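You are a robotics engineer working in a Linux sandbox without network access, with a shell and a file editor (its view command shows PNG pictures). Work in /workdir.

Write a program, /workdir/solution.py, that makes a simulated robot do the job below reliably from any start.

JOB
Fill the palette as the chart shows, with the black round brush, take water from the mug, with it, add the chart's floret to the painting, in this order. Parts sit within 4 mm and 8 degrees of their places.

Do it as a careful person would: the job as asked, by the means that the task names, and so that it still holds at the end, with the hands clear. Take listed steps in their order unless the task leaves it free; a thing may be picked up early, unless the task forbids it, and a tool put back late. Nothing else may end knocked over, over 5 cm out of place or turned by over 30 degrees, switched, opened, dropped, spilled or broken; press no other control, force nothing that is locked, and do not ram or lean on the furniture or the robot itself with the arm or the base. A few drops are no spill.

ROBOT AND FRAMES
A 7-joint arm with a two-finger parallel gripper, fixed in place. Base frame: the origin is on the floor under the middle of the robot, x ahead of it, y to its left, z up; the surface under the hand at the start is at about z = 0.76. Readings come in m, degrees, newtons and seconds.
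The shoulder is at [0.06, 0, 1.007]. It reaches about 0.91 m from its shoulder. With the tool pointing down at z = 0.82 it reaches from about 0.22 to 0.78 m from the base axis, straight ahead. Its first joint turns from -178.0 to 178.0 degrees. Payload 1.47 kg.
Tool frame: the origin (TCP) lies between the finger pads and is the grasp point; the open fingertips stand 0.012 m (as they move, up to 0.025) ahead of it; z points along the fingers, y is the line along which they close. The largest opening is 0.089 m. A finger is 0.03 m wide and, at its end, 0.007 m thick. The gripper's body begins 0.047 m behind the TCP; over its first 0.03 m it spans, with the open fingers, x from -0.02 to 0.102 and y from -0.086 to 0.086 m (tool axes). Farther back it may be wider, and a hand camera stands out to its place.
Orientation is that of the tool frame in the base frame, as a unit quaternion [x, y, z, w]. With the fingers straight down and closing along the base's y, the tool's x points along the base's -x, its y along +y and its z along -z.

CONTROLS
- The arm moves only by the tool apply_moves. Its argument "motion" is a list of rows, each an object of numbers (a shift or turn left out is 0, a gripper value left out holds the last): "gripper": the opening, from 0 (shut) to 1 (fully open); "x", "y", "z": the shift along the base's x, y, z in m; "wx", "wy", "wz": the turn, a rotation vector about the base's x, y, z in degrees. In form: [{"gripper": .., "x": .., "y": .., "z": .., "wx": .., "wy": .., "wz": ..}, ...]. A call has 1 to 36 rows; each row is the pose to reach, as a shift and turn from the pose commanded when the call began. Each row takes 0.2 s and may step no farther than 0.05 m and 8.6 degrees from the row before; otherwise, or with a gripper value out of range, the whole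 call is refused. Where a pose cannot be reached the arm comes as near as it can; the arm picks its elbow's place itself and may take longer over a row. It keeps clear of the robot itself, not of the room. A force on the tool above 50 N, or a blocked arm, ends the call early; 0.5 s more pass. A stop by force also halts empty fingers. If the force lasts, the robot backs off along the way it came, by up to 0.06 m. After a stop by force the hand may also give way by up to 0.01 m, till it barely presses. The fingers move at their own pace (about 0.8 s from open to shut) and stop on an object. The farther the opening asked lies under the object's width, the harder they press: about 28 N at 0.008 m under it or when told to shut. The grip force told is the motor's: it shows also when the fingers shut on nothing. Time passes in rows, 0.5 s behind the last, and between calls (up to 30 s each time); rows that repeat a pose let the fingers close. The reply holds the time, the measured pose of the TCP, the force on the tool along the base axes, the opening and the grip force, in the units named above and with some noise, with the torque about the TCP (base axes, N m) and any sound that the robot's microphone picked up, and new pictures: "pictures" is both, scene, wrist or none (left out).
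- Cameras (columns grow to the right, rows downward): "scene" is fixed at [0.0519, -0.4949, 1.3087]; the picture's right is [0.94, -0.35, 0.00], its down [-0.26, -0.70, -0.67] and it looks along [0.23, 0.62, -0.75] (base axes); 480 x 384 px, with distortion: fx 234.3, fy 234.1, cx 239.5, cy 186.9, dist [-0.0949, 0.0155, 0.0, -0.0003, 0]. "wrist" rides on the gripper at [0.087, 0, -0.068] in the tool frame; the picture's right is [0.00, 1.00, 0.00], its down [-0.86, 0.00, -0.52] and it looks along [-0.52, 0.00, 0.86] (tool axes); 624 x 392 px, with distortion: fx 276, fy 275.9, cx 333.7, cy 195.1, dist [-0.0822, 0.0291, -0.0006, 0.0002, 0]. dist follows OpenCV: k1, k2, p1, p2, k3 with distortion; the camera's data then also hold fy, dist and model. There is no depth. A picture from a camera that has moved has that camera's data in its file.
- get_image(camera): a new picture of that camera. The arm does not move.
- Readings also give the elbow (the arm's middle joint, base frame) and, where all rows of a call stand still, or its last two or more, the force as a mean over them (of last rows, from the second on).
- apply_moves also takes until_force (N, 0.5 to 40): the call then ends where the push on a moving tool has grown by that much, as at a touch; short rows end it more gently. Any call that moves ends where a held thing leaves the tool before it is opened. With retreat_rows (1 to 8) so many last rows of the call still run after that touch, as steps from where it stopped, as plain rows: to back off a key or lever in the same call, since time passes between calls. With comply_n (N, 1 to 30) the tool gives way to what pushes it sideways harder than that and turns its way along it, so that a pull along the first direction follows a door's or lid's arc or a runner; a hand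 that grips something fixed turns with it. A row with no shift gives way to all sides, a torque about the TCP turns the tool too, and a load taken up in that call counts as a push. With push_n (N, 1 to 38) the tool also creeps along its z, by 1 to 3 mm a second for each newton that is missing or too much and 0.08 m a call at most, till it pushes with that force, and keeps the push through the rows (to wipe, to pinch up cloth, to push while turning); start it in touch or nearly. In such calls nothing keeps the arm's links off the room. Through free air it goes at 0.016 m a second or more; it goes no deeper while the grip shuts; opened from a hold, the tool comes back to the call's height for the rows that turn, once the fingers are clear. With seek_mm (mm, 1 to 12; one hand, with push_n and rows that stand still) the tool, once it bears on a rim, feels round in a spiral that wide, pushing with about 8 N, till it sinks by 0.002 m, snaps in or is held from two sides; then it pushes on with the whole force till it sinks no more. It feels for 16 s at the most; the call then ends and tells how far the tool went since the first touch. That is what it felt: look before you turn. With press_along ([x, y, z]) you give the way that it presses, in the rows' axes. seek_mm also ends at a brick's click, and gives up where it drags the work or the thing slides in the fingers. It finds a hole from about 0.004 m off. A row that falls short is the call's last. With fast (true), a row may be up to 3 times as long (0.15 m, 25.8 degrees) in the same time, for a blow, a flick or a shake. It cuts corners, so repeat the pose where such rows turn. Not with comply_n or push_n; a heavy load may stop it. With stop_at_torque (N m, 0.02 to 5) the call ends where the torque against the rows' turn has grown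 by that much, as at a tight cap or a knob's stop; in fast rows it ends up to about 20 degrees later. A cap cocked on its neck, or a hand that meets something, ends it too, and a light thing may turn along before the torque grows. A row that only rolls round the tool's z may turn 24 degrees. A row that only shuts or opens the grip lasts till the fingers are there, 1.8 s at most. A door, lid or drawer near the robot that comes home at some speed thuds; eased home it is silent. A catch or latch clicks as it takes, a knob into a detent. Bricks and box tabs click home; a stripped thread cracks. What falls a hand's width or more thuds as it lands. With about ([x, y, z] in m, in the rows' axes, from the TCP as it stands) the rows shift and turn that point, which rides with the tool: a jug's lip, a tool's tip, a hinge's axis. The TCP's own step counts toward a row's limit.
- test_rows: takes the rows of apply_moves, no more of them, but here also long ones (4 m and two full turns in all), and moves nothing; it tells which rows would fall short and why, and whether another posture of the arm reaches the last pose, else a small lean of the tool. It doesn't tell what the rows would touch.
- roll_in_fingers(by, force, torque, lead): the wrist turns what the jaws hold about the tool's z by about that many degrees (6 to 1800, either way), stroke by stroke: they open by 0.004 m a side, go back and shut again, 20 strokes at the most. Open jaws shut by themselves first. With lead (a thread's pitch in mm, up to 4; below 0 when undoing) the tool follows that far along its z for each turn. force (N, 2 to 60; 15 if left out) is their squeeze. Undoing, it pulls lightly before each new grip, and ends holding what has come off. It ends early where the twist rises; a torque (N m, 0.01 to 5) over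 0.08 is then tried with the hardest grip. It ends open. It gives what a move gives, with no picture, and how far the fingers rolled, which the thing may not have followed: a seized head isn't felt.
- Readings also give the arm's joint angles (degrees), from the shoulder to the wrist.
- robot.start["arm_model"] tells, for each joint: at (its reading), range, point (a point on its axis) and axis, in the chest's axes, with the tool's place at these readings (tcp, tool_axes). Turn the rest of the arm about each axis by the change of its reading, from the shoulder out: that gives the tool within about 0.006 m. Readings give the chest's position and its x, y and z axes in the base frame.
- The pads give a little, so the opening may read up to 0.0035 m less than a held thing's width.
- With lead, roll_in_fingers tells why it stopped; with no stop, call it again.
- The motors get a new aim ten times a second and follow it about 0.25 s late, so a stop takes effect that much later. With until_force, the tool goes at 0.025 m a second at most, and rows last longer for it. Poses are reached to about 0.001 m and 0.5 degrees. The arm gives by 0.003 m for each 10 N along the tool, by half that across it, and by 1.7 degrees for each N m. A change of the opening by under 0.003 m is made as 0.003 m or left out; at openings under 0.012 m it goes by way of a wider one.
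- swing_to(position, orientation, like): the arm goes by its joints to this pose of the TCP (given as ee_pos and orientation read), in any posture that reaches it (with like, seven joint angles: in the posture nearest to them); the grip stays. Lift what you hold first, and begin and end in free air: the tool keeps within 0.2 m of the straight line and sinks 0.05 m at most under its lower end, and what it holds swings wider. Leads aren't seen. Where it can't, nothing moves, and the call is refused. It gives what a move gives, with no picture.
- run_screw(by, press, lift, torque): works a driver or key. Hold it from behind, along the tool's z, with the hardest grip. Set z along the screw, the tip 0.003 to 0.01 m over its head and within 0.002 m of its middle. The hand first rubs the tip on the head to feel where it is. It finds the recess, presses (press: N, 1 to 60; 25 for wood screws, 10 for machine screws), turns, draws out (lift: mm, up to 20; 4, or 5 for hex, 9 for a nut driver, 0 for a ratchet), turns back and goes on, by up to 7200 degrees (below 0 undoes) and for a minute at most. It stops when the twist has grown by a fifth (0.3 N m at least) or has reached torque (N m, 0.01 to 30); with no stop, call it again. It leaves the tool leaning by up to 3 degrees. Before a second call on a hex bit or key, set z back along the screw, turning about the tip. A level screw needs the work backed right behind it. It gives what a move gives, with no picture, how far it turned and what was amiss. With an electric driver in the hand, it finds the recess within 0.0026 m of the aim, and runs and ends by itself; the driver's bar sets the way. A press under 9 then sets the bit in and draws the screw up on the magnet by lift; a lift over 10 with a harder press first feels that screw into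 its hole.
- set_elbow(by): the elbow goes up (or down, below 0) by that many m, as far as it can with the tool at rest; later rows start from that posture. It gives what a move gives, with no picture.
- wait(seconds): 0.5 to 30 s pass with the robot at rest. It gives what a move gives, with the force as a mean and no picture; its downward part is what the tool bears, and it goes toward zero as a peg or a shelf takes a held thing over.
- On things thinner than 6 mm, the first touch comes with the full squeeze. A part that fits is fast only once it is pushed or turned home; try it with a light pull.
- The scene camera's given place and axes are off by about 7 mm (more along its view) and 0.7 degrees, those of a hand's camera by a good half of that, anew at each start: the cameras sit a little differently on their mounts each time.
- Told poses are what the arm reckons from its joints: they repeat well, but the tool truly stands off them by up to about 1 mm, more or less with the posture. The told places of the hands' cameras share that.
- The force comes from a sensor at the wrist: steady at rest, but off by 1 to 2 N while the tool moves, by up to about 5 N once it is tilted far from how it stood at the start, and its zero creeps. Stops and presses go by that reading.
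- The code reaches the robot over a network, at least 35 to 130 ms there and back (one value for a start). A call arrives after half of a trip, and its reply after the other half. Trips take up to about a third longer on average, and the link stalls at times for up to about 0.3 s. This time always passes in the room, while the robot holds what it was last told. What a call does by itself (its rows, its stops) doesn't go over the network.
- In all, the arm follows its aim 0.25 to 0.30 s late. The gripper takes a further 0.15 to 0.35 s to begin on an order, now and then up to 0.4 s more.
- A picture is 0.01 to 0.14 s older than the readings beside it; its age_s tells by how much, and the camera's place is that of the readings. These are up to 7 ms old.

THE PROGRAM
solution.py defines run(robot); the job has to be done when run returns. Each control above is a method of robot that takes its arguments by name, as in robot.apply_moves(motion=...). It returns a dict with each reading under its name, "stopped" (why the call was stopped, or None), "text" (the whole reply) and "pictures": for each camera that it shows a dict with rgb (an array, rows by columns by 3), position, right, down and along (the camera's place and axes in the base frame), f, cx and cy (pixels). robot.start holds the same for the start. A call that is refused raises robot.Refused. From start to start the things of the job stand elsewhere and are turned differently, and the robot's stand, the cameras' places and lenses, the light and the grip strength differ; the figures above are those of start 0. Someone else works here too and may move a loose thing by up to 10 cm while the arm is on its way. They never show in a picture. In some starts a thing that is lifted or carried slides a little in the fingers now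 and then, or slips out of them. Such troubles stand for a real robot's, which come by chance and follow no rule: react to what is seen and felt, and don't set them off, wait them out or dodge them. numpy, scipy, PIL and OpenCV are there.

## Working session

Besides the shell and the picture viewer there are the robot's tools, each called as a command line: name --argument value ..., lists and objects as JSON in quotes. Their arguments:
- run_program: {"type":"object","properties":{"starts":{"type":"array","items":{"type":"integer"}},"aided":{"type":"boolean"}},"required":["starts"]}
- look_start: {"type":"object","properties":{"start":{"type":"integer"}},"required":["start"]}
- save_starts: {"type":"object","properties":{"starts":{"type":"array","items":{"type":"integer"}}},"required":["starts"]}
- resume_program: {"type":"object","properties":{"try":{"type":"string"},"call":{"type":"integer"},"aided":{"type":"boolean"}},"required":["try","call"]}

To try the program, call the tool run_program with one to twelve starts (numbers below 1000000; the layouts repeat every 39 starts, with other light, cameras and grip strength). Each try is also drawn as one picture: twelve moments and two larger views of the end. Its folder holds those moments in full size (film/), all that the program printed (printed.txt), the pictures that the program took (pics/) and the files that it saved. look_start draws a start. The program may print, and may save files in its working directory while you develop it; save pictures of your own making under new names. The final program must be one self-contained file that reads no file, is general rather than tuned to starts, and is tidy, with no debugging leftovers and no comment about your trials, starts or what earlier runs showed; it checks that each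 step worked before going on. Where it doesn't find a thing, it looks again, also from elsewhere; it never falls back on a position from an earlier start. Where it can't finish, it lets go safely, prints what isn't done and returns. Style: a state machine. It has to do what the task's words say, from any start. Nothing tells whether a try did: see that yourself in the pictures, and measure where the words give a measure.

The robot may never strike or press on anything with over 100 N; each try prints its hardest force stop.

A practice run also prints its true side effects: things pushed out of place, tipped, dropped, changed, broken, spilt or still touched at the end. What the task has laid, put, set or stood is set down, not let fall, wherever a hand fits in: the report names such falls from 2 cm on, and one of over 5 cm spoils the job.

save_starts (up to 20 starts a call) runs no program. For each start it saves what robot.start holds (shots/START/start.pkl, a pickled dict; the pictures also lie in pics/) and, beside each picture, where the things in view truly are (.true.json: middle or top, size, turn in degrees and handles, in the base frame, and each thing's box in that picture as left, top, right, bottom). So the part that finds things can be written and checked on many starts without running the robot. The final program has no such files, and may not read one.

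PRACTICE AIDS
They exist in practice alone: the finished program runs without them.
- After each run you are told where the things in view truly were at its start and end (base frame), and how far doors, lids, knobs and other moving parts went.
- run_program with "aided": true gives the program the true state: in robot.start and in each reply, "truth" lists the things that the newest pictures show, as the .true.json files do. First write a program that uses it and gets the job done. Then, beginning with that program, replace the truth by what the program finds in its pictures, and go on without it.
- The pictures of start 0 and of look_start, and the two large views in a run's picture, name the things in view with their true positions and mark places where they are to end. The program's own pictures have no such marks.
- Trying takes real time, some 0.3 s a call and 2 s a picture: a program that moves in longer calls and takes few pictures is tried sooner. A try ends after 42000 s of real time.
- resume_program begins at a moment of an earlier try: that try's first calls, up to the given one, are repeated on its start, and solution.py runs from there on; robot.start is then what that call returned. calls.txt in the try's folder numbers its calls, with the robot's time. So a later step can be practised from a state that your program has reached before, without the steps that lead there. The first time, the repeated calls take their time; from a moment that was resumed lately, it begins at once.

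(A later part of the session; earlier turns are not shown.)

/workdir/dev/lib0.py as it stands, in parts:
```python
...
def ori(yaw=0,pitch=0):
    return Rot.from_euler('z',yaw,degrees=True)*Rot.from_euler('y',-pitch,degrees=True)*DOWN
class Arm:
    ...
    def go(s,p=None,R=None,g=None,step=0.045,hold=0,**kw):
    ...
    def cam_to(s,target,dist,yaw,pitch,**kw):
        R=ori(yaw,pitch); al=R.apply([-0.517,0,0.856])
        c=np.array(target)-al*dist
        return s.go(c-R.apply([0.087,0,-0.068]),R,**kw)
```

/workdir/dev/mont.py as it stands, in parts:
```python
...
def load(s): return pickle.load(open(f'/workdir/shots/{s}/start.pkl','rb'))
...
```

run_program --starts '[3]' --aided true

```text
start 3: the program ran to its end; ended at 23 s after 18 calls; force stops 0; side effects: none; picture: runs/004_start3/film.png
truly, at the start (base frame, m): lemon yellow paint pan middle [0.498, 0.174, 0.764], turned -84.0 degrees; yellow ochre paint pan middle [0.524, -0.228, 0.764], turned -85.0 degrees; orange paint pan middle [0.428, -0.244, 0.764], turned -67.0 degrees; scarlet paint pan middle [0.575, 0.207, 0.764], turned -95.0 degrees; rose paint pan middle [0.497, -0.16, 0.764], turned -92.0 degrees; violet paint pan middle [0.571, 0.16, 0.764], turned -70.0 degrees; ultramarine paint pan middle [0.578, -0.249, 0.764], turned -89.0 degrees; turquoise paint pan middle [0.441, 0.226, 0.764], turned -87.0 degrees; sap green paint pan middle [0.561, -0.171, 0.764], turned -110.0 degrees; burnt sienna paint pan middle [0.431, 0.159, 0.764], turned -106.0 degrees; blue grey paint pan middle [0.489, 0.221, 0.764], turned -78.0 degrees; lamp black paint pan middle [0.429, -0.187, 0.764], turned -89.0 degrees; black round brush middle [0.705, -0.056, 0.774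], turned -57.0 degrees; marbled mug middle [0.731, -0.228, 0.812], turned -89.0 degrees; begun flower painting middle [0.749, -0.003, 0.769], its own corners [[0.678, 0.075, 0.769], [0.651, -0.041, 0.769], [0.821, -0.081, 0.769], [0.848, 0.035, 0.769]], 100% lying open; folding palette middle [0.524, 0.003, 0.766], turned -101.0 degrees
truly, at the end (base frame, m): lemon yellow paint pan middle [0.498, 0.174, 0.764], turned -84.0 degrees; scarlet paint pan middle [0.575, 0.207, 0.764], turned -95.0 degrees; rose paint pan middle [0.497, -0.16, 0.764], turned -92.0 degrees; violet paint pan middle [0.571, 0.16, 0.764], turned -70.0 degrees; turquoise paint pan middle [0.441, 0.226, 0.764], turned -87.0 degrees; burnt sienna paint pan middle [0.431, 0.159, 0.764], turned -106.0 degrees; blue grey paint pan middle [0.489, 0.221, 0.764], turned -78.0 degrees; black round brush middle [0.705, -0.056, 0.774], turned -57.0 degrees; marbled mug middle [0.731, -0.228, 0.812], turned -89.0 degrees; begun flower painting middle [0.749, -0.003, 0.769], its own corners [[0.678, 0.075, 0.769], [0.651, -0.041, 0.769], [0.821, -0.081, 0.769], [0.848, 0.035, 0.769]], 100% lying open; eraser middle [0.53, 0.27, 0.766], turned -20.0 degrees; graphite pencil middle [0.54, 0.345, 0.764], turned 4.0 degrees; folding palette middle [0.524, 0.003, 0.766], turned -101.0 degrees; blank watercolour sheet middle [0.545, 0.47, 0.76], its own corners [[0.455, 0.525, 0.76], [0.461, 0.406, 0.76], [0.636, 0.415, 0.76], [0.629, 0.534, 0.76]], 100% lying open; palette lid middle [0.613, -0.014, 0.762], turned to 180.0 degrees (shut 0.0, open 180.0); flower book middle [0.782, 0.125, 0.772], turned -103.0 degrees
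truly, parts that move: brush tuft turns from 0 (shut) to 75 (open) degrees: 0 at the start, 0 to 0 on the way, 0 at the end; pad cover turns from 0 (shut) to 184 (open) degrees: -0 at the start, -0 to -0 on the way, -0 at the end; brush tuft turns from 0 (shut) to 75 (open) degrees: 0 at the start, 0 to 0 on the way, 0 at the end; palette lid turns from 0 (shut) to 180 (open) degrees: 180 at the start, 180 to 180 on the way, 180 at the end; brush tuft turns from 0 (shut) to 75 (open) degrees: 0 at the start, 0 to 0 on the way, 0 at the end
go [ 0.7417 -0.16    0.9901] err [ 0.   0.1 -0.4] [-0.28 -0.13  0.16] F [-0.1, 0.2, 0.0] op 0.0888 0.0 None [114.6, -50.5, -106.7, 87.3, -56.8, 49.7, -164.9]
taken
dict_keys(['stopped', 'text', 'taken', 'truth', 'pictures'])
go [0.6 0.  1. ] err [-0.1  0.4  0.2] [ 0.   -0.34  0.  ] F [0.0, 0.1, 0.1] op 0.0888 0.1 None [118.8, -37.7, -97.9, 94.2, -37.8, 81.5, -154.9]
go [ 0.5983 -0.0075  0.8829] err [-0.3  0.4 -0.3] [-0.08 -0.24  0.06] F [0.2, 0.1, 0.0] op 0.0888 0.1 None [147.6, -61.2, -119.1, 60.5, -35.7, 109.3, -149.8]
go [0.5441 0.0012 0.8521] err [-0.3  0.1 -0.1] [ 0.09 -0.24  0.09] F [0.0, 0.1, 0.0] op 0.0888 0.0 None [111.1, -38.0, -103.5, 120.4, -44.7, 58.3, -137.7]
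go [0.6  0.   0.95] err [-0.2  1.2  0.4] [0.23 0.   0.11] F [0.2, 0.4, -0.1] op 0.0888 0.0 None [118.9, -40.5, -100.5, 99.6, -40.9, 75.8, -152.9]
go [ 0.7622 -0.03    0.9118] err [-59.2  10.9  14.1] [ 0.25 -7.26  0.07] F [0.2, -0.2, -0.3] op 0.0888 0.1 None [170.0, -69.0, -125.4, 20.3, -48.6, 111.1, -173.0]
go [ 0.6 -0.1  1. ] err [-59.7  11.9  14.2] [-0.34 -7.34  0.34] F [-0.1, 0.1, 0.3] op 0.0888 0.0 None [86.0, -43.5, -75.0, 111.9, -45.1, 77.2, -158.2]
go [ 0.7455 -0.2321  0.9722] err [-81.8  31.3  17.4] [ -2.16 -10.16   2.37] F [0.1, 0.0, 0.2] op 0.0888 0.1 None [151.3, -63.2, -119.5, 22.6, -52.3, 113.8, -175.5]
go [ 0.5 -0.2  1. ] err [-82.5  31.7  17.9] [ -0.46 -10.55   2.18] F [-0.1, 0.0, 0.1] op 0.0888 0.0 None [60.1, -67.1, -56.3, 129.3, -54.6, 88.6, -162.9]
go [ 0.569  -0.2     0.8829] err [-82.2  31.4  17. ] [  1.09 -10.49   2.2 ] F [0.3, 0.0, 0.1] op 0.0888 0.0 None [100.6, -55.9, -93.9, 100.4, -50.7, 100.6, -165.2]
go [0.569  0.2    0.8829] err [-82.1  31.6  17.8] [  0.94 -10.49   2.12] F [0.2, 0.1, 0.2] op 0.0888 0.1 None [147.5, -55.7, -98.4, 96.1, -39.0, 90.9, -126.0]
t: 22.8
ee_pos: [0.4869, 0.2316, 0.9007]
orientation: [-0.02, 0.984, 0.003, -0.178]
contact_force: [0.2, 0.1, 0.2]
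mean force: [0.32, 0.69, 0.09]
ft_torque: [0.02, 0.02, 0.0]
opening: 0.0888
grip_force: 0.1
joint angles: [147.5, -55.7, -98.4, 96.1, -39.0, 90.9, -126.0]
elbow: [0.2961, -0.0889, 1.1659]
joints allow a turn about the tool's z of: [320.0, -60.0]
chest position: [0.0002, -0.0, 1.0071]
chest axes: [[1.0, 0.0001, 0.0], [-0.0001, 1.0, 0.0], [0.0, 0.0, 1.0]]
```

```bash
cd /workdir && ls runs/004_start3 runs/004_start3/pics && cat runs/004_start3/calls.txt | cut -c1-200 && cat > dev/show.py <<'E'
import pickle,cv2,sys,numpy as np
# show.py out scale files...
out,sc=sys.argv[1],float(sys.argv[2])
ims=[]
for f in sys.argv[3:]:
    if f.endswith('.pkl'):
        p=list(pickle.load(open(f,'rb'))['pictures'].values())[0]['rgb'][...,::-1]
    else: p=cv2.imread(f)
    if p.shape[1]==624: p=p[::-1,::-1]
    ims.append(cv2.resize(p,None,fx=sc,fy=sc,interpolation=cv2.INTER_CUBIC))
nc=max(1,int(1900//ims[0].shape[1])); nc=min(nc,len(ims))
H=max(i.shape[0] for i in ims);W=max(i.shape[1] for i in ims)
ims=[cv2.copyMakeBorder(i,0,H-i.shape[0],0,W-i.shape[1],0) for i in ims]
while len(ims)%nc: ims.append(np.zeros_like(ims[0]))
cv2.imwrite(out,np.vstack([np.hstack(ims[i:i+nc]) for i in range(0,len(ims),nc)]))
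E
for n in chart pal pal2 paint mug; do python3 dev/show.py v/$n.png 2.5 runs/004_start3/$n.pkl; done
```

```text
runs/004_start3:
calls.txt
chart.pkl
film
film.png
mug.pkl
paint.pkl
pal.pkl
pal2.pkl
pansL.pkl
pansR.pkl
pics
printed.txt
solution.py

runs/004_start3/pics:
000_scene.json
000_scene.png
000_wrist.json
000_wrist.png
002_wrist.json
002_wrist.png
006_wrist.json
006_wrist.png
008_wrist.json
008_wrist.png
012_wrist.json
012_wrist.png
015_wrist.json
015_wrist.png
019_wrist.json
019_wrist.png
021_wrist.json
021_wrist.png
1 2.6 s apply_moves
2 2.7 s get_image
3 4.4 s apply_moves
4 6.4 s apply_moves
5 6.5 s get_image
6 8.4 s apply_moves
7 8.4 s get_image
8 9.8 s apply_moves
9 11.5 s apply_moves
10 11.6 s get_image
11 13.7 s apply_moves
12 15.7 s apply_moves
13 15.8 s get_image
14 18.0 s apply_moves
15 19.8 s apply_moves
16 19.9 s get_image
17 22.8 s apply_moves
18 22.9 s get_image
```

View /workdir/v/chart.png

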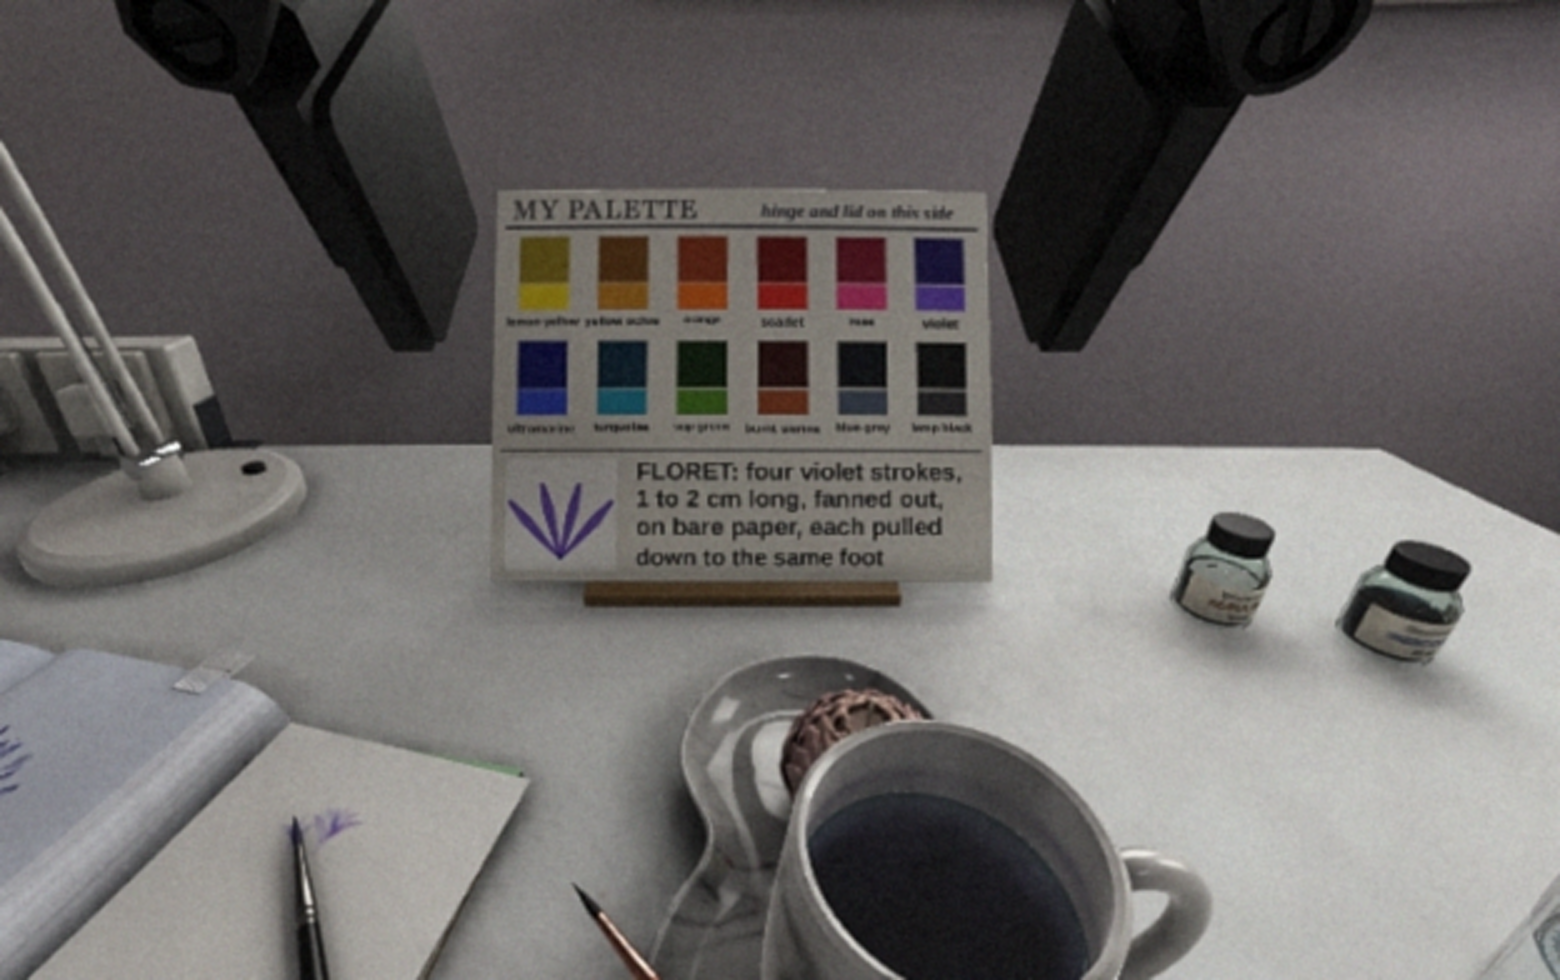

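View /workdir/v/pal.png

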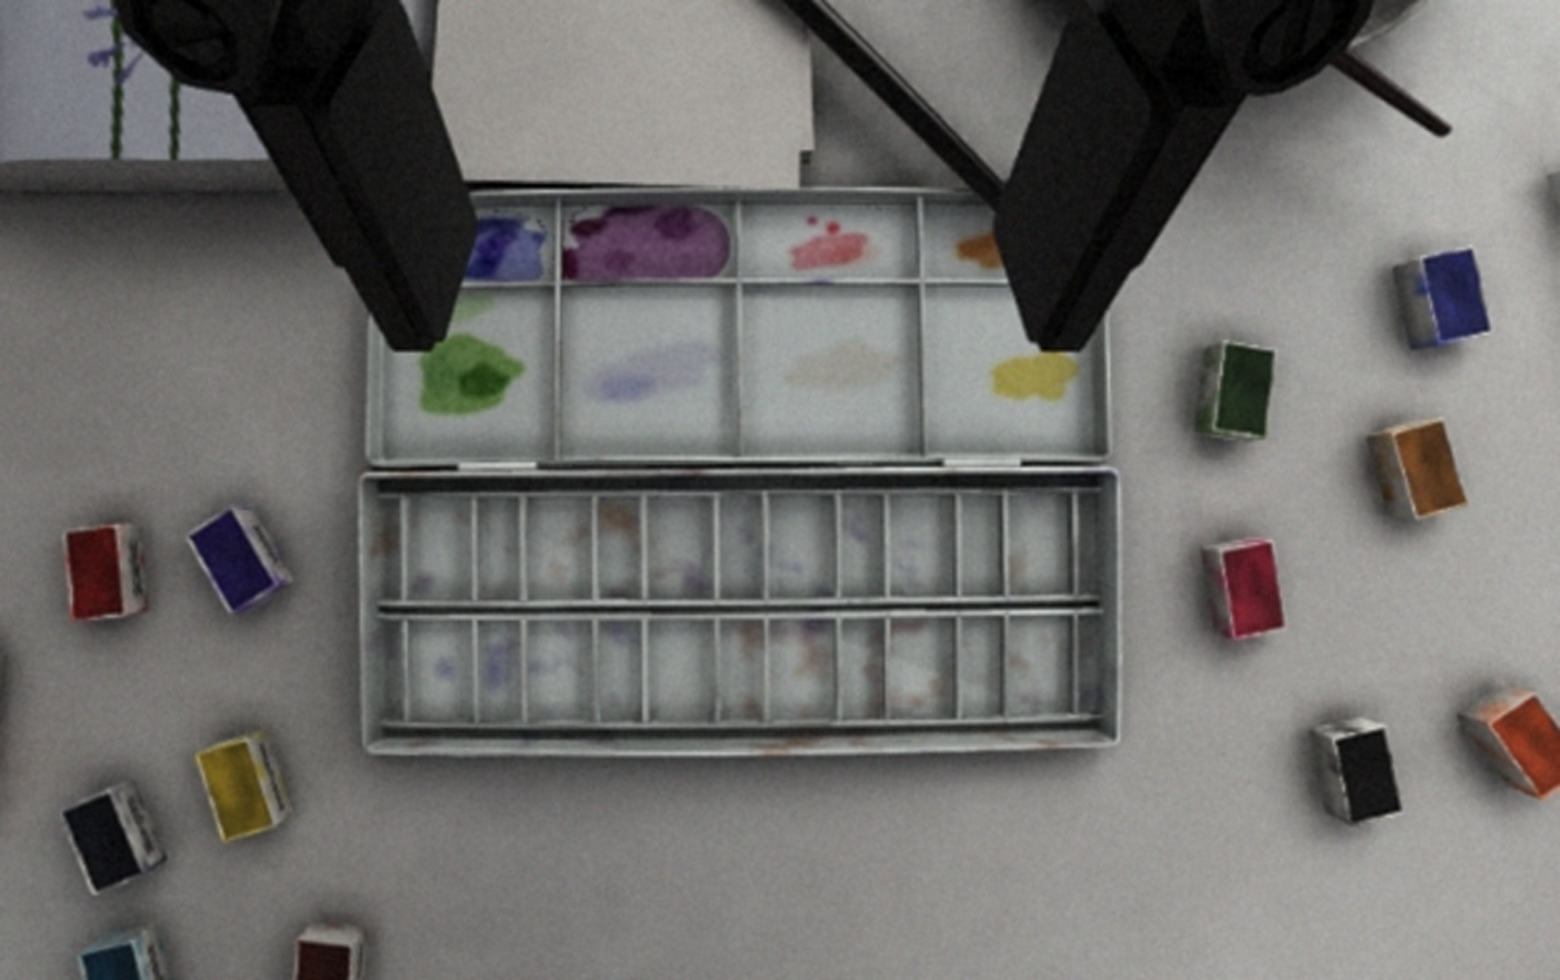

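View /workdir/v/paint.png

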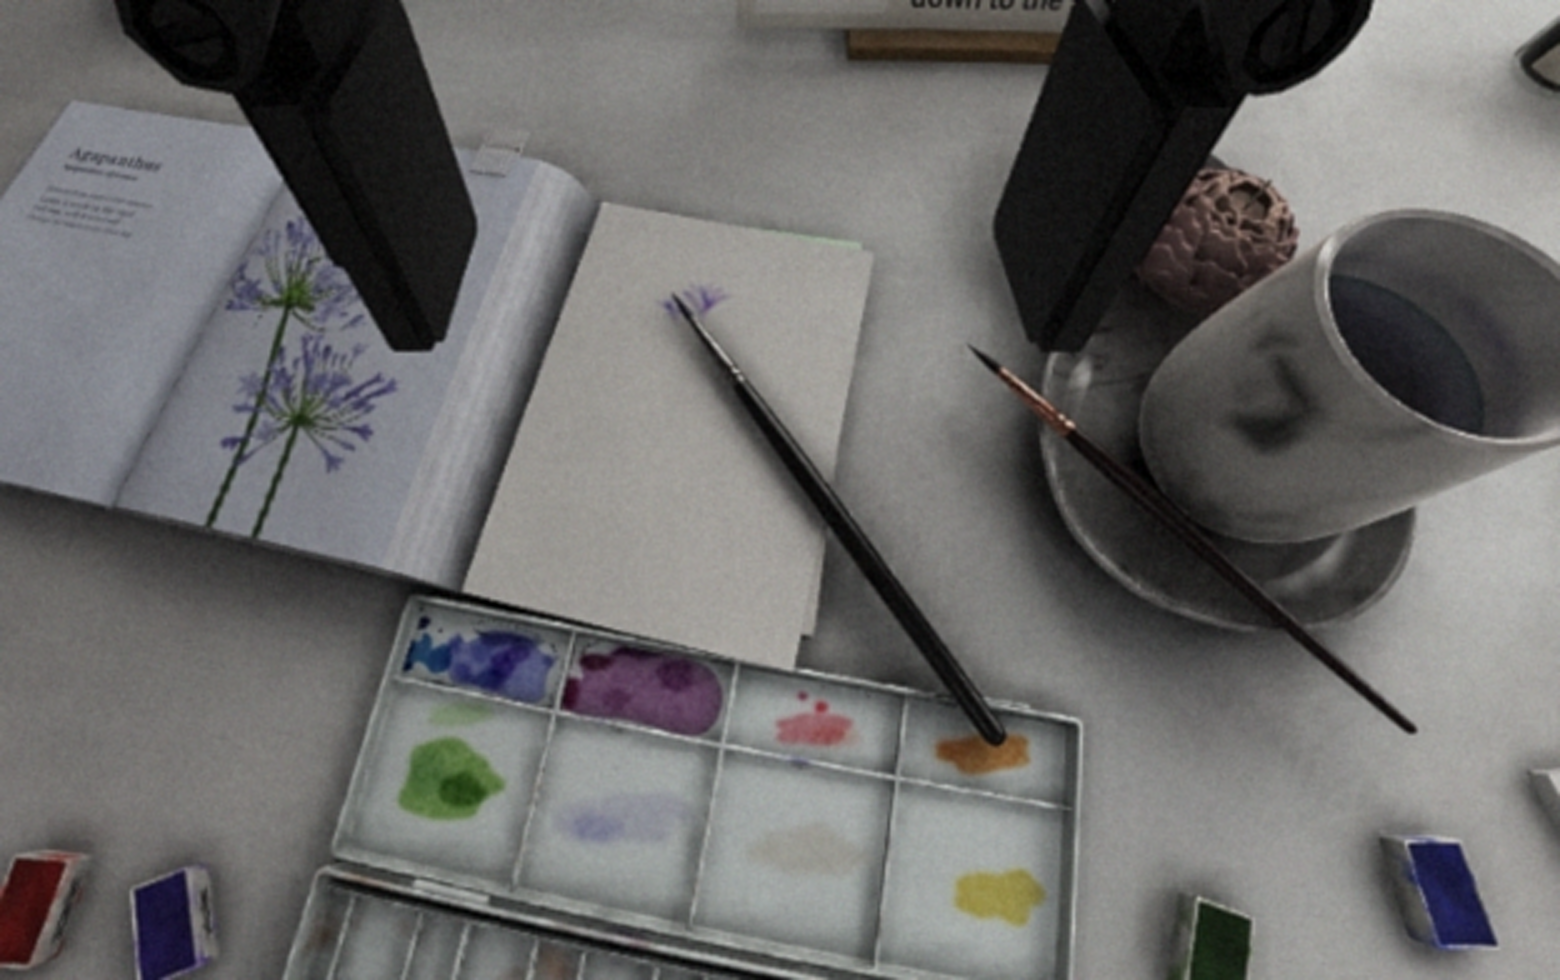

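```bash
cd /workdir
cat >> dev/lib0.py <<'E'
    def swing(s,p,R,like):
        o=s.last=s.r.swing_to(position=list(map(float,p)),orientation=list(map(float,R.as_quat())),like=list(map(float,like)))
        s.p=np.array(p,float); s.R=R
        print('swing',o['ee_pos'],o['joint angles'],o['stopped'],o['t'])
        return o
    def snap(s,name,**kw):
        o=s.go(hold=1,pictures='wrist',**kw)
        pickle.dump(o,open(name+'.pkl','wb'))
        return o
E
cat dev/lib0.py - > solution.py <<'E'
def run(robot):
    a=Arm(robot)
    a.swing([0.42,0,0.98],ori(180),[0,0,0,100,0,80,0])
    a.go([0.37,0,0.83]); 
    for g in (1,0.7,0.45,0.33,0.22,0.1,0):
        a.go([0.37,0,0.80],g=g,hold=4); a.snap('fing%03d'%(g*100))
        a.go([0.37,0,0.79])
        o=a.go([0.37,0,0.768],step=0.001,until_force=2.0)
        print(o['text'] if g==1 else '')
        o=robot.wait(seconds=0.5); print('touch',g,o['opening'],o['ee_pos'],o['mean force'])
        a.p=np.array(o['ee_pos'])
    a.go([0.40,0,0.9],g=1)
    k=0
    for tgt,d,yaw,pitch in [([0.54,0,0.766],0.25,169,-31),([0.54,0,0.766],0.17,169,-31),([0.52,0,0.766],0.15,169,0),([0.53,0.06,0.766],0.14,169,0),([0.51,-0.06,0.766],0.14,169,0),
        ([0.52,0,0.766],0.16,169,20),([0.52,0,0.766],0.2,120,0),([0.53,0.06,0.766],0.15,79,10),([0.53,0.0,0.766],0.2,40,-20),([0.53,0.0,0.766],0.16,20,10),
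        ([0.53,0,0.766],0.25,130,-10),([0.52,0,0.766],0.2,220,0),([0.51,-0.06,0.766],0.15,259,10),([0.52,0,0.766],0.2,300,-20),([0.525,0,0.766],0.15,349,0),([0.525,0,0.766],0.16,349,20),([0.525,0,0.766],0.16,349,-31)]:
        a.cam_to(tgt,d,yaw,pitch); a.snap('cal%02d'%k); k+=1
    a.cam_to([0.498,0.174,0.764],0.14,-20,20); a.snap('pan0')
    a.cam_to([0.498,0.174,0.764],0.14,-84,20); a.snap('pan1')
    a.cam_to([0.498,0.174,0.764],0.14,6,0); a.snap('pan2')
E
```

```text
(no output)
```

run_program --starts '[3]' --aided true

```text
start 3: the program ran to its end; ended at 119 s after 78 calls; force stops 0; side effects: none; picture: runs/005_start3/film.png
truly, at the start (base frame, m): lemon yellow paint pan middle [0.498, 0.174, 0.764], turned -84.0 degrees; yellow ochre paint pan middle [0.524, -0.228, 0.764], turned -85.0 degrees; orange paint pan middle [0.428, -0.244, 0.764], turned -67.0 degrees; scarlet paint pan middle [0.575, 0.207, 0.764], turned -95.0 degrees; rose paint pan middle [0.497, -0.16, 0.764], turned -92.0 degrees; violet paint pan middle [0.571, 0.16, 0.764], turned -70.0 degrees; ultramarine paint pan middle [0.578, -0.249, 0.764], turned -89.0 degrees; turquoise paint pan middle [0.441, 0.226, 0.764], turned -87.0 degrees; sap green paint pan middle [0.561, -0.171, 0.764], turned -110.0 degrees; burnt sienna paint pan middle [0.431, 0.159, 0.764], turned -106.0 degrees; blue grey paint pan middle [0.489, 0.221, 0.764], turned -78.0 degrees; lamp black paint pan middle [0.429, -0.187, 0.764], turned -89.0 degrees; black round brush middle [0.705, -0.056, 0.774], turned -57.0 degrees; marbled mug middle [0.731, -0.228, 0.812], turned -89.0 degrees; begun flower painting middle [0.749, -0.003, 0.769], its own corners [[0.678,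 0.075, 0.769], [0.651, -0.041, 0.769], [0.821, -0.081, 0.769], [0.848, 0.035, 0.769]], 100% lying open; folding palette middle [0.524, 0.003, 0.766], turned -101.0 degrees
truly, at the end (base frame, m): lemon yellow paint pan middle [0.498, 0.174, 0.764], turned -84.0 degrees; scarlet paint pan middle [0.575, 0.207, 0.764], turned -95.0 degrees; rose paint pan middle [0.497, -0.16, 0.764], turned -92.0 degrees; violet paint pan middle [0.571, 0.16, 0.764], turned -70.0 degrees; turquoise paint pan middle [0.441, 0.226, 0.764], turned -87.0 degrees; burnt sienna paint pan middle [0.431, 0.159, 0.764], turned -106.0 degrees; blue grey paint pan middle [0.489, 0.221, 0.764], turned -78.0 degrees; black round brush middle [0.705, -0.056, 0.774], turned -57.0 degrees; begun flower painting middle [0.749, -0.003, 0.769], its own corners [[0.678, 0.075, 0.769], [0.651, -0.041, 0.769], [0.821, -0.081, 0.769], [0.848, 0.035, 0.769]], 100% lying open; eraser middle [0.53, 0.27, 0.766], turned -20.0 degrees; folding palette middle [0.524, 0.003, 0.766], turned -101.0 degrees; graphite pencil middle [0.54, 0.345, 0.764], turned 4.0 degrees; palette lid middle [0.613, -0.014, 0.762], turned to 180.0 degrees (shut 0.0, open 180.0); flower book middle [0.782, 0.125, 0.772], turned -103.0 degrees; blank watercolour sheet middle [0.545, 0.47, 0.76], its own corners [[0.455, 0.525, 0.76], [0.461, 0.406, 0.76], [0.636, 0.415, 0.76], [0.629, 0.534, 0.76]], 100% lying open; pad cover middle [0.754, -0.006, 0.768], turned to -0.0 degrees (shut 0.0, open 184.0)
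truly, parts that move: palette lid turns from 0 (shut) to 180 (open) degrees: 180 at the start, 180 to 180 on the way, 180 at the end; pad cover turns from 0 (shut) to 184 (open) degrees: -0 at the start, -0 to -0 on the way, -0 at the end
 0.0 None [-33.3, 9.3, 35.2, 124.9, -6.9, 47.5, -33.9]
go [ 0.5102 -0.0588  0.8271] err [-0.5 -0.9 -1.1] [0.16 0.25 0.06] F [-0.1, 0.0, -0.1] op 0.0888 0.0 None [-39.4, 13.0, 36.0, 128.8, -25.0, 45.0, -64.6]
go [ 0.5102 -0.0588  0.8271] err [-0.3 -0.7 -0.7] [ 0.16  0.24 -0.1 ] F [-0.1, 0.1, 0.0] op 0.0888 0.1 None [-39.3, 13.0, 36.0, 128.7, -25.0, 45.1, -64.4]
go [ 0.5299 -0.0172  0.8686] err [-0.1 -0.7  0.4] [-0.1   0.    0.06] F [0.0, 0.2, 0.0] op 0.0888 0.0 None [-52.2, 22.5, 47.4, 113.2, -0.3, 63.1, -125.2]
go [ 0.5299 -0.0172  0.8686] err [-0.2 -1.1  0.2] [-0.21  0.07 -0.02] F [-0.1, 0.2, 0.1] op 0.0888 0.0 None [-52.1, 22.5, 47.4, 113.2, -0.4, 63.1, -125.1]
go [ 0.5343 -0.0018  0.8264] err [-0.2  0.2  0.1] [-0.11  0.01  0.09] F [-0.2, 0.1, 0.1] op 0.0888 0.1 None [-49.5, 19.7, 50.6, 125.7, -22.3, 43.7, -153.1]
go [ 0.5343 -0.0018  0.8264] err [-0.2  0.1  0.2] [-0.11  0.01 -0.14] F [-0.1, 0.1, 0.1] op 0.0888 0.1 None [-49.5, 19.7, 50.6, 125.7, -22.3, 43.7, -153.1]
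go [0.5058 0.0037 0.8323] err [-0.5 -1.  -0.1] [-0.03 -0.02 -0.08] F [-0.1, 0.2, 0.1] op 0.0888 0.1 None [-55.1, 1.2, 53.7, 149.2, -22.8, 11.2, -148.8]
go [0.5058 0.0037 0.8323] err [-0.3 -0.9 -0.3] [-0.02  0.09 -0.08] F [0.0, 0.2, 0.0] op 0.0888 0.0 None [-55.1, 1.4, 53.7, 149.0, -22.8, 11.4, -148.9]
go [ 0.5635 -0.0075  0.8229] err [-0.4 -0.2 -0.6] [ 0.14  0.1  -0.11] F [0.2, 0.4, -0.2] op 0.0888 0.1 None [-31.9, 49.9, 42.3, 80.3, -21.4, 91.5, -155.8]
go [ 0.5635 -0.0075  0.8229] err [-0.2 -0.5 -0.1] [-0.01  0.01 -0.19] F [0.2, 0.2, 0.0] op 0.0888 0.0 None [-31.9, 49.8, 42.4, 80.4, -21.4, 91.5, -155.8]
go [0.4942 0.1754 0.8177] err [-0.4 -1.  -0.2] [ 0.07 -0.24  0.14] F [0.0, 0.1, -0.1] op 0.0888 0.0 None [-19.3, 11.5, 43.1, 137.6, -51.0, 27.6, -93.3]
go [0.4942 0.1754 0.8177] err [-0.6 -0.5 -0.2] [ 0.09 -0.01  0.25] F [-0.1, 0.4, 0.1] op 0.0888 0.1 None [-19.4, 11.5, 43.3, 137.6, -50.7, 27.7, -93.5]
go [0.4976 0.178  0.8177] err [-0.2 -0.7 -0.4] [ 0.02 -0.01  0.01] F [0.0, 0.4, 0.0] op 0.0888 0.3 None [-4.3, 22.7, 36.1, 118.2, -37.5, 58.5, -41.0]
go [0.4976 0.178  0.8177] err [-0.2 -0.7 -0.3] [0.01 0.   0.09] F [-0.1, 0.3, 0.2] op 0.0888 0.0 None [-4.3, 22.7, 36.2, 118.2, -37.5, 58.5, -41.1]
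go [0.5125 0.1755 0.8158] err [-0.5 -0.7  0.7] [0.22 0.13 0.19] F [0.1, 0.0, -0.2] op 0.0888 0.0 None [-34.7, 28.7, 58.4, 122.6, -33.9, 46.7, -141.2]
go [0.5125 0.1755 0.8158] err [ 0.1 -0.8 -0.1] [ 0.11  0.12 -0.04] F [0.2, 0.0, 0.0] op 0.0888 0.0 None [-34.5, 28.8, 58.2, 122.5, -33.9, 46.8, -141.0]
```

```bash
cd /workdir; grep -v '^$' runs/005_start3/printed.txt | head -24 | cut -c1-260; grep ^touch runs/005_start3/printed.txt; R=runs/005_start3; python3 dev/show.py v/a.png 1.5 $R/fing100.pkl $R/fing033.pkl $R/cal03.pkl $R/cal07.pkl $R/cal15.pkl $R/pan1.pkl
```

```text
swing [0.42, 0.0007, 0.9802] [0.2, -21.6, -0.1, 136.1, 0.0, 65.7, 0.1] None 3.6
go [0.37 0.   0.83] err [-0.6  0.2  0.2] [0.   0.23 0.11] F [-0.3, 0.2, 0.1] op 0.0888 0.1 None [0.2, -16.9, -0.2, 159.6, -0.1, 37.6, -0.1]
go [0.37 0.   0.8 ] err [-0.5 -0.2  0.2] [0.   0.23 0.11] F [0.1, -0.1, 0.1] op 0.0888 0.0 None [0.2, -11.0, -0.2, 160.9, 0.0, 30.2, -0.1]
go [0.37 0.   0.8 ] err [-0.4 -0.2  0.2] [0.   0.23 0.11] F [0.1, 0.0, 0.2] op 0.0888 0.0 None [0.2, -11.0, -0.2, 160.9, 0.0, 30.2, -0.1]
go [0.37 0.   0.79] err [-0.2 -0.  -0.6] [0.   0.23 0.11] F [-0.1, 0.1, 0.0] op 0.0888 0.0 None [0.2, -8.7, -0.2, 161.1, 0.0, 27.8, -0.1]
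go [0.37  0.    0.768] err [0.2 0.2 3.8] [0.   0.23 0.11] F [0.0, 0.1, 0.0] op 0.0888 0.0 stopped in row 21: the force on the tool changed by as much as was asked; the commanded pose now lies on the row's line, as far along as the tool got [0.2, -4.6, -0.2, 16
t: 13.5
ee_pos: [0.3702, 0.0002, 0.7718]
orientation: [1.0, 0.001, -0.002, 0.0]
contact_force: [0.0, 0.1, 0.0]
ft_torque: [-0.01, 0.0, 0.01]
opening: 0.0888
grip_force: 0.0
joint angles: [0.2, -4.6, -0.2, 161.4, 0.0, 23.3, -0.1]
elbow: [0.089, 0.0001, 1.3029]
joints allow a turn about the tool's z of: [180.0, -180.0]
chest position: [0.0002, -0.0, 1.0071]
chest axes: [[1.0, 0.0, 0.0], [0.0, 1.0, 0.0], [0.0, 0.0, 1.0]]
stopped in row 21: the force on the tool changed by as much as was asked; the commanded pose now lies on the row's line, as far along as the tool got
touch 1 0.0888 [0.3702, 0.0002, 0.7718] [0.06, 0.08, 0.07]
go [0.37 0.   0.8 ] err [-0.3  0.  -0.4] [0.   0.11 0.11] F [0.1, 0.1, 0.0] op 0.0619 0.0 None [0.2, -10.9, -0.2, 160.9, 0.0, 30.1, -0.1]
go [0.37 0.   0.8 ] err [-0.4  0.  -0.4] [0.   0.23 0.11] F [0.1, 0.1, 0.0] op 0.0619 0.1 None [0.2, -10.9, -0.2, 160.9, 0.0, 30.1, -0.1]
go [0.37 0.   0.79] err [-0.3  0.   0. ] [0.   0.23 0.11] F [0.1, 0.0, 0.2] op 0.0619 0.0 None [0.2, -8.8, -0.2, 161.2, 0.0, 27.9, -0.1]
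go [0.37  0.    0.768] err [-0.2 -0.  12.1] [0.   0.23 0.11] F [0.1, 0.2, 0.3] op 0.0619 0.0 stopped in row 13: the force on the tool changed by as much as was asked; the commanded pose now lies on the row's line, as far along as the tool got [0.2, -6.5, -0.2,
touch 1 0.0888 [0.3702, 0.0002, 0.7718] [0.06, 0.08, 0.07]
touch 0.7 0.0619 [0.3698, -0.0, 0.7801] [0.09, 0.06, 0.03]
touch 0.45 0.04 [0.3698, 0.0001, 0.7836] [0.05, 0.15, 0.1]
touch 0.33 0.0288 [0.3703, -0.0006, 0.7847] [0.08, 0.21, 0.05]
touch 0.22 0.0199 [0.3698, 0.0004, 0.785] [0.1, 0.17, 0.21]
touch 0.1 0.0079 [0.3698, 0.0001, 0.7843] [-0.1, 0.04, 0.43]
touch 0 0.0 [0.3705, 0.0003, 0.7838] [-0.02, -0.03, 0.31]
```

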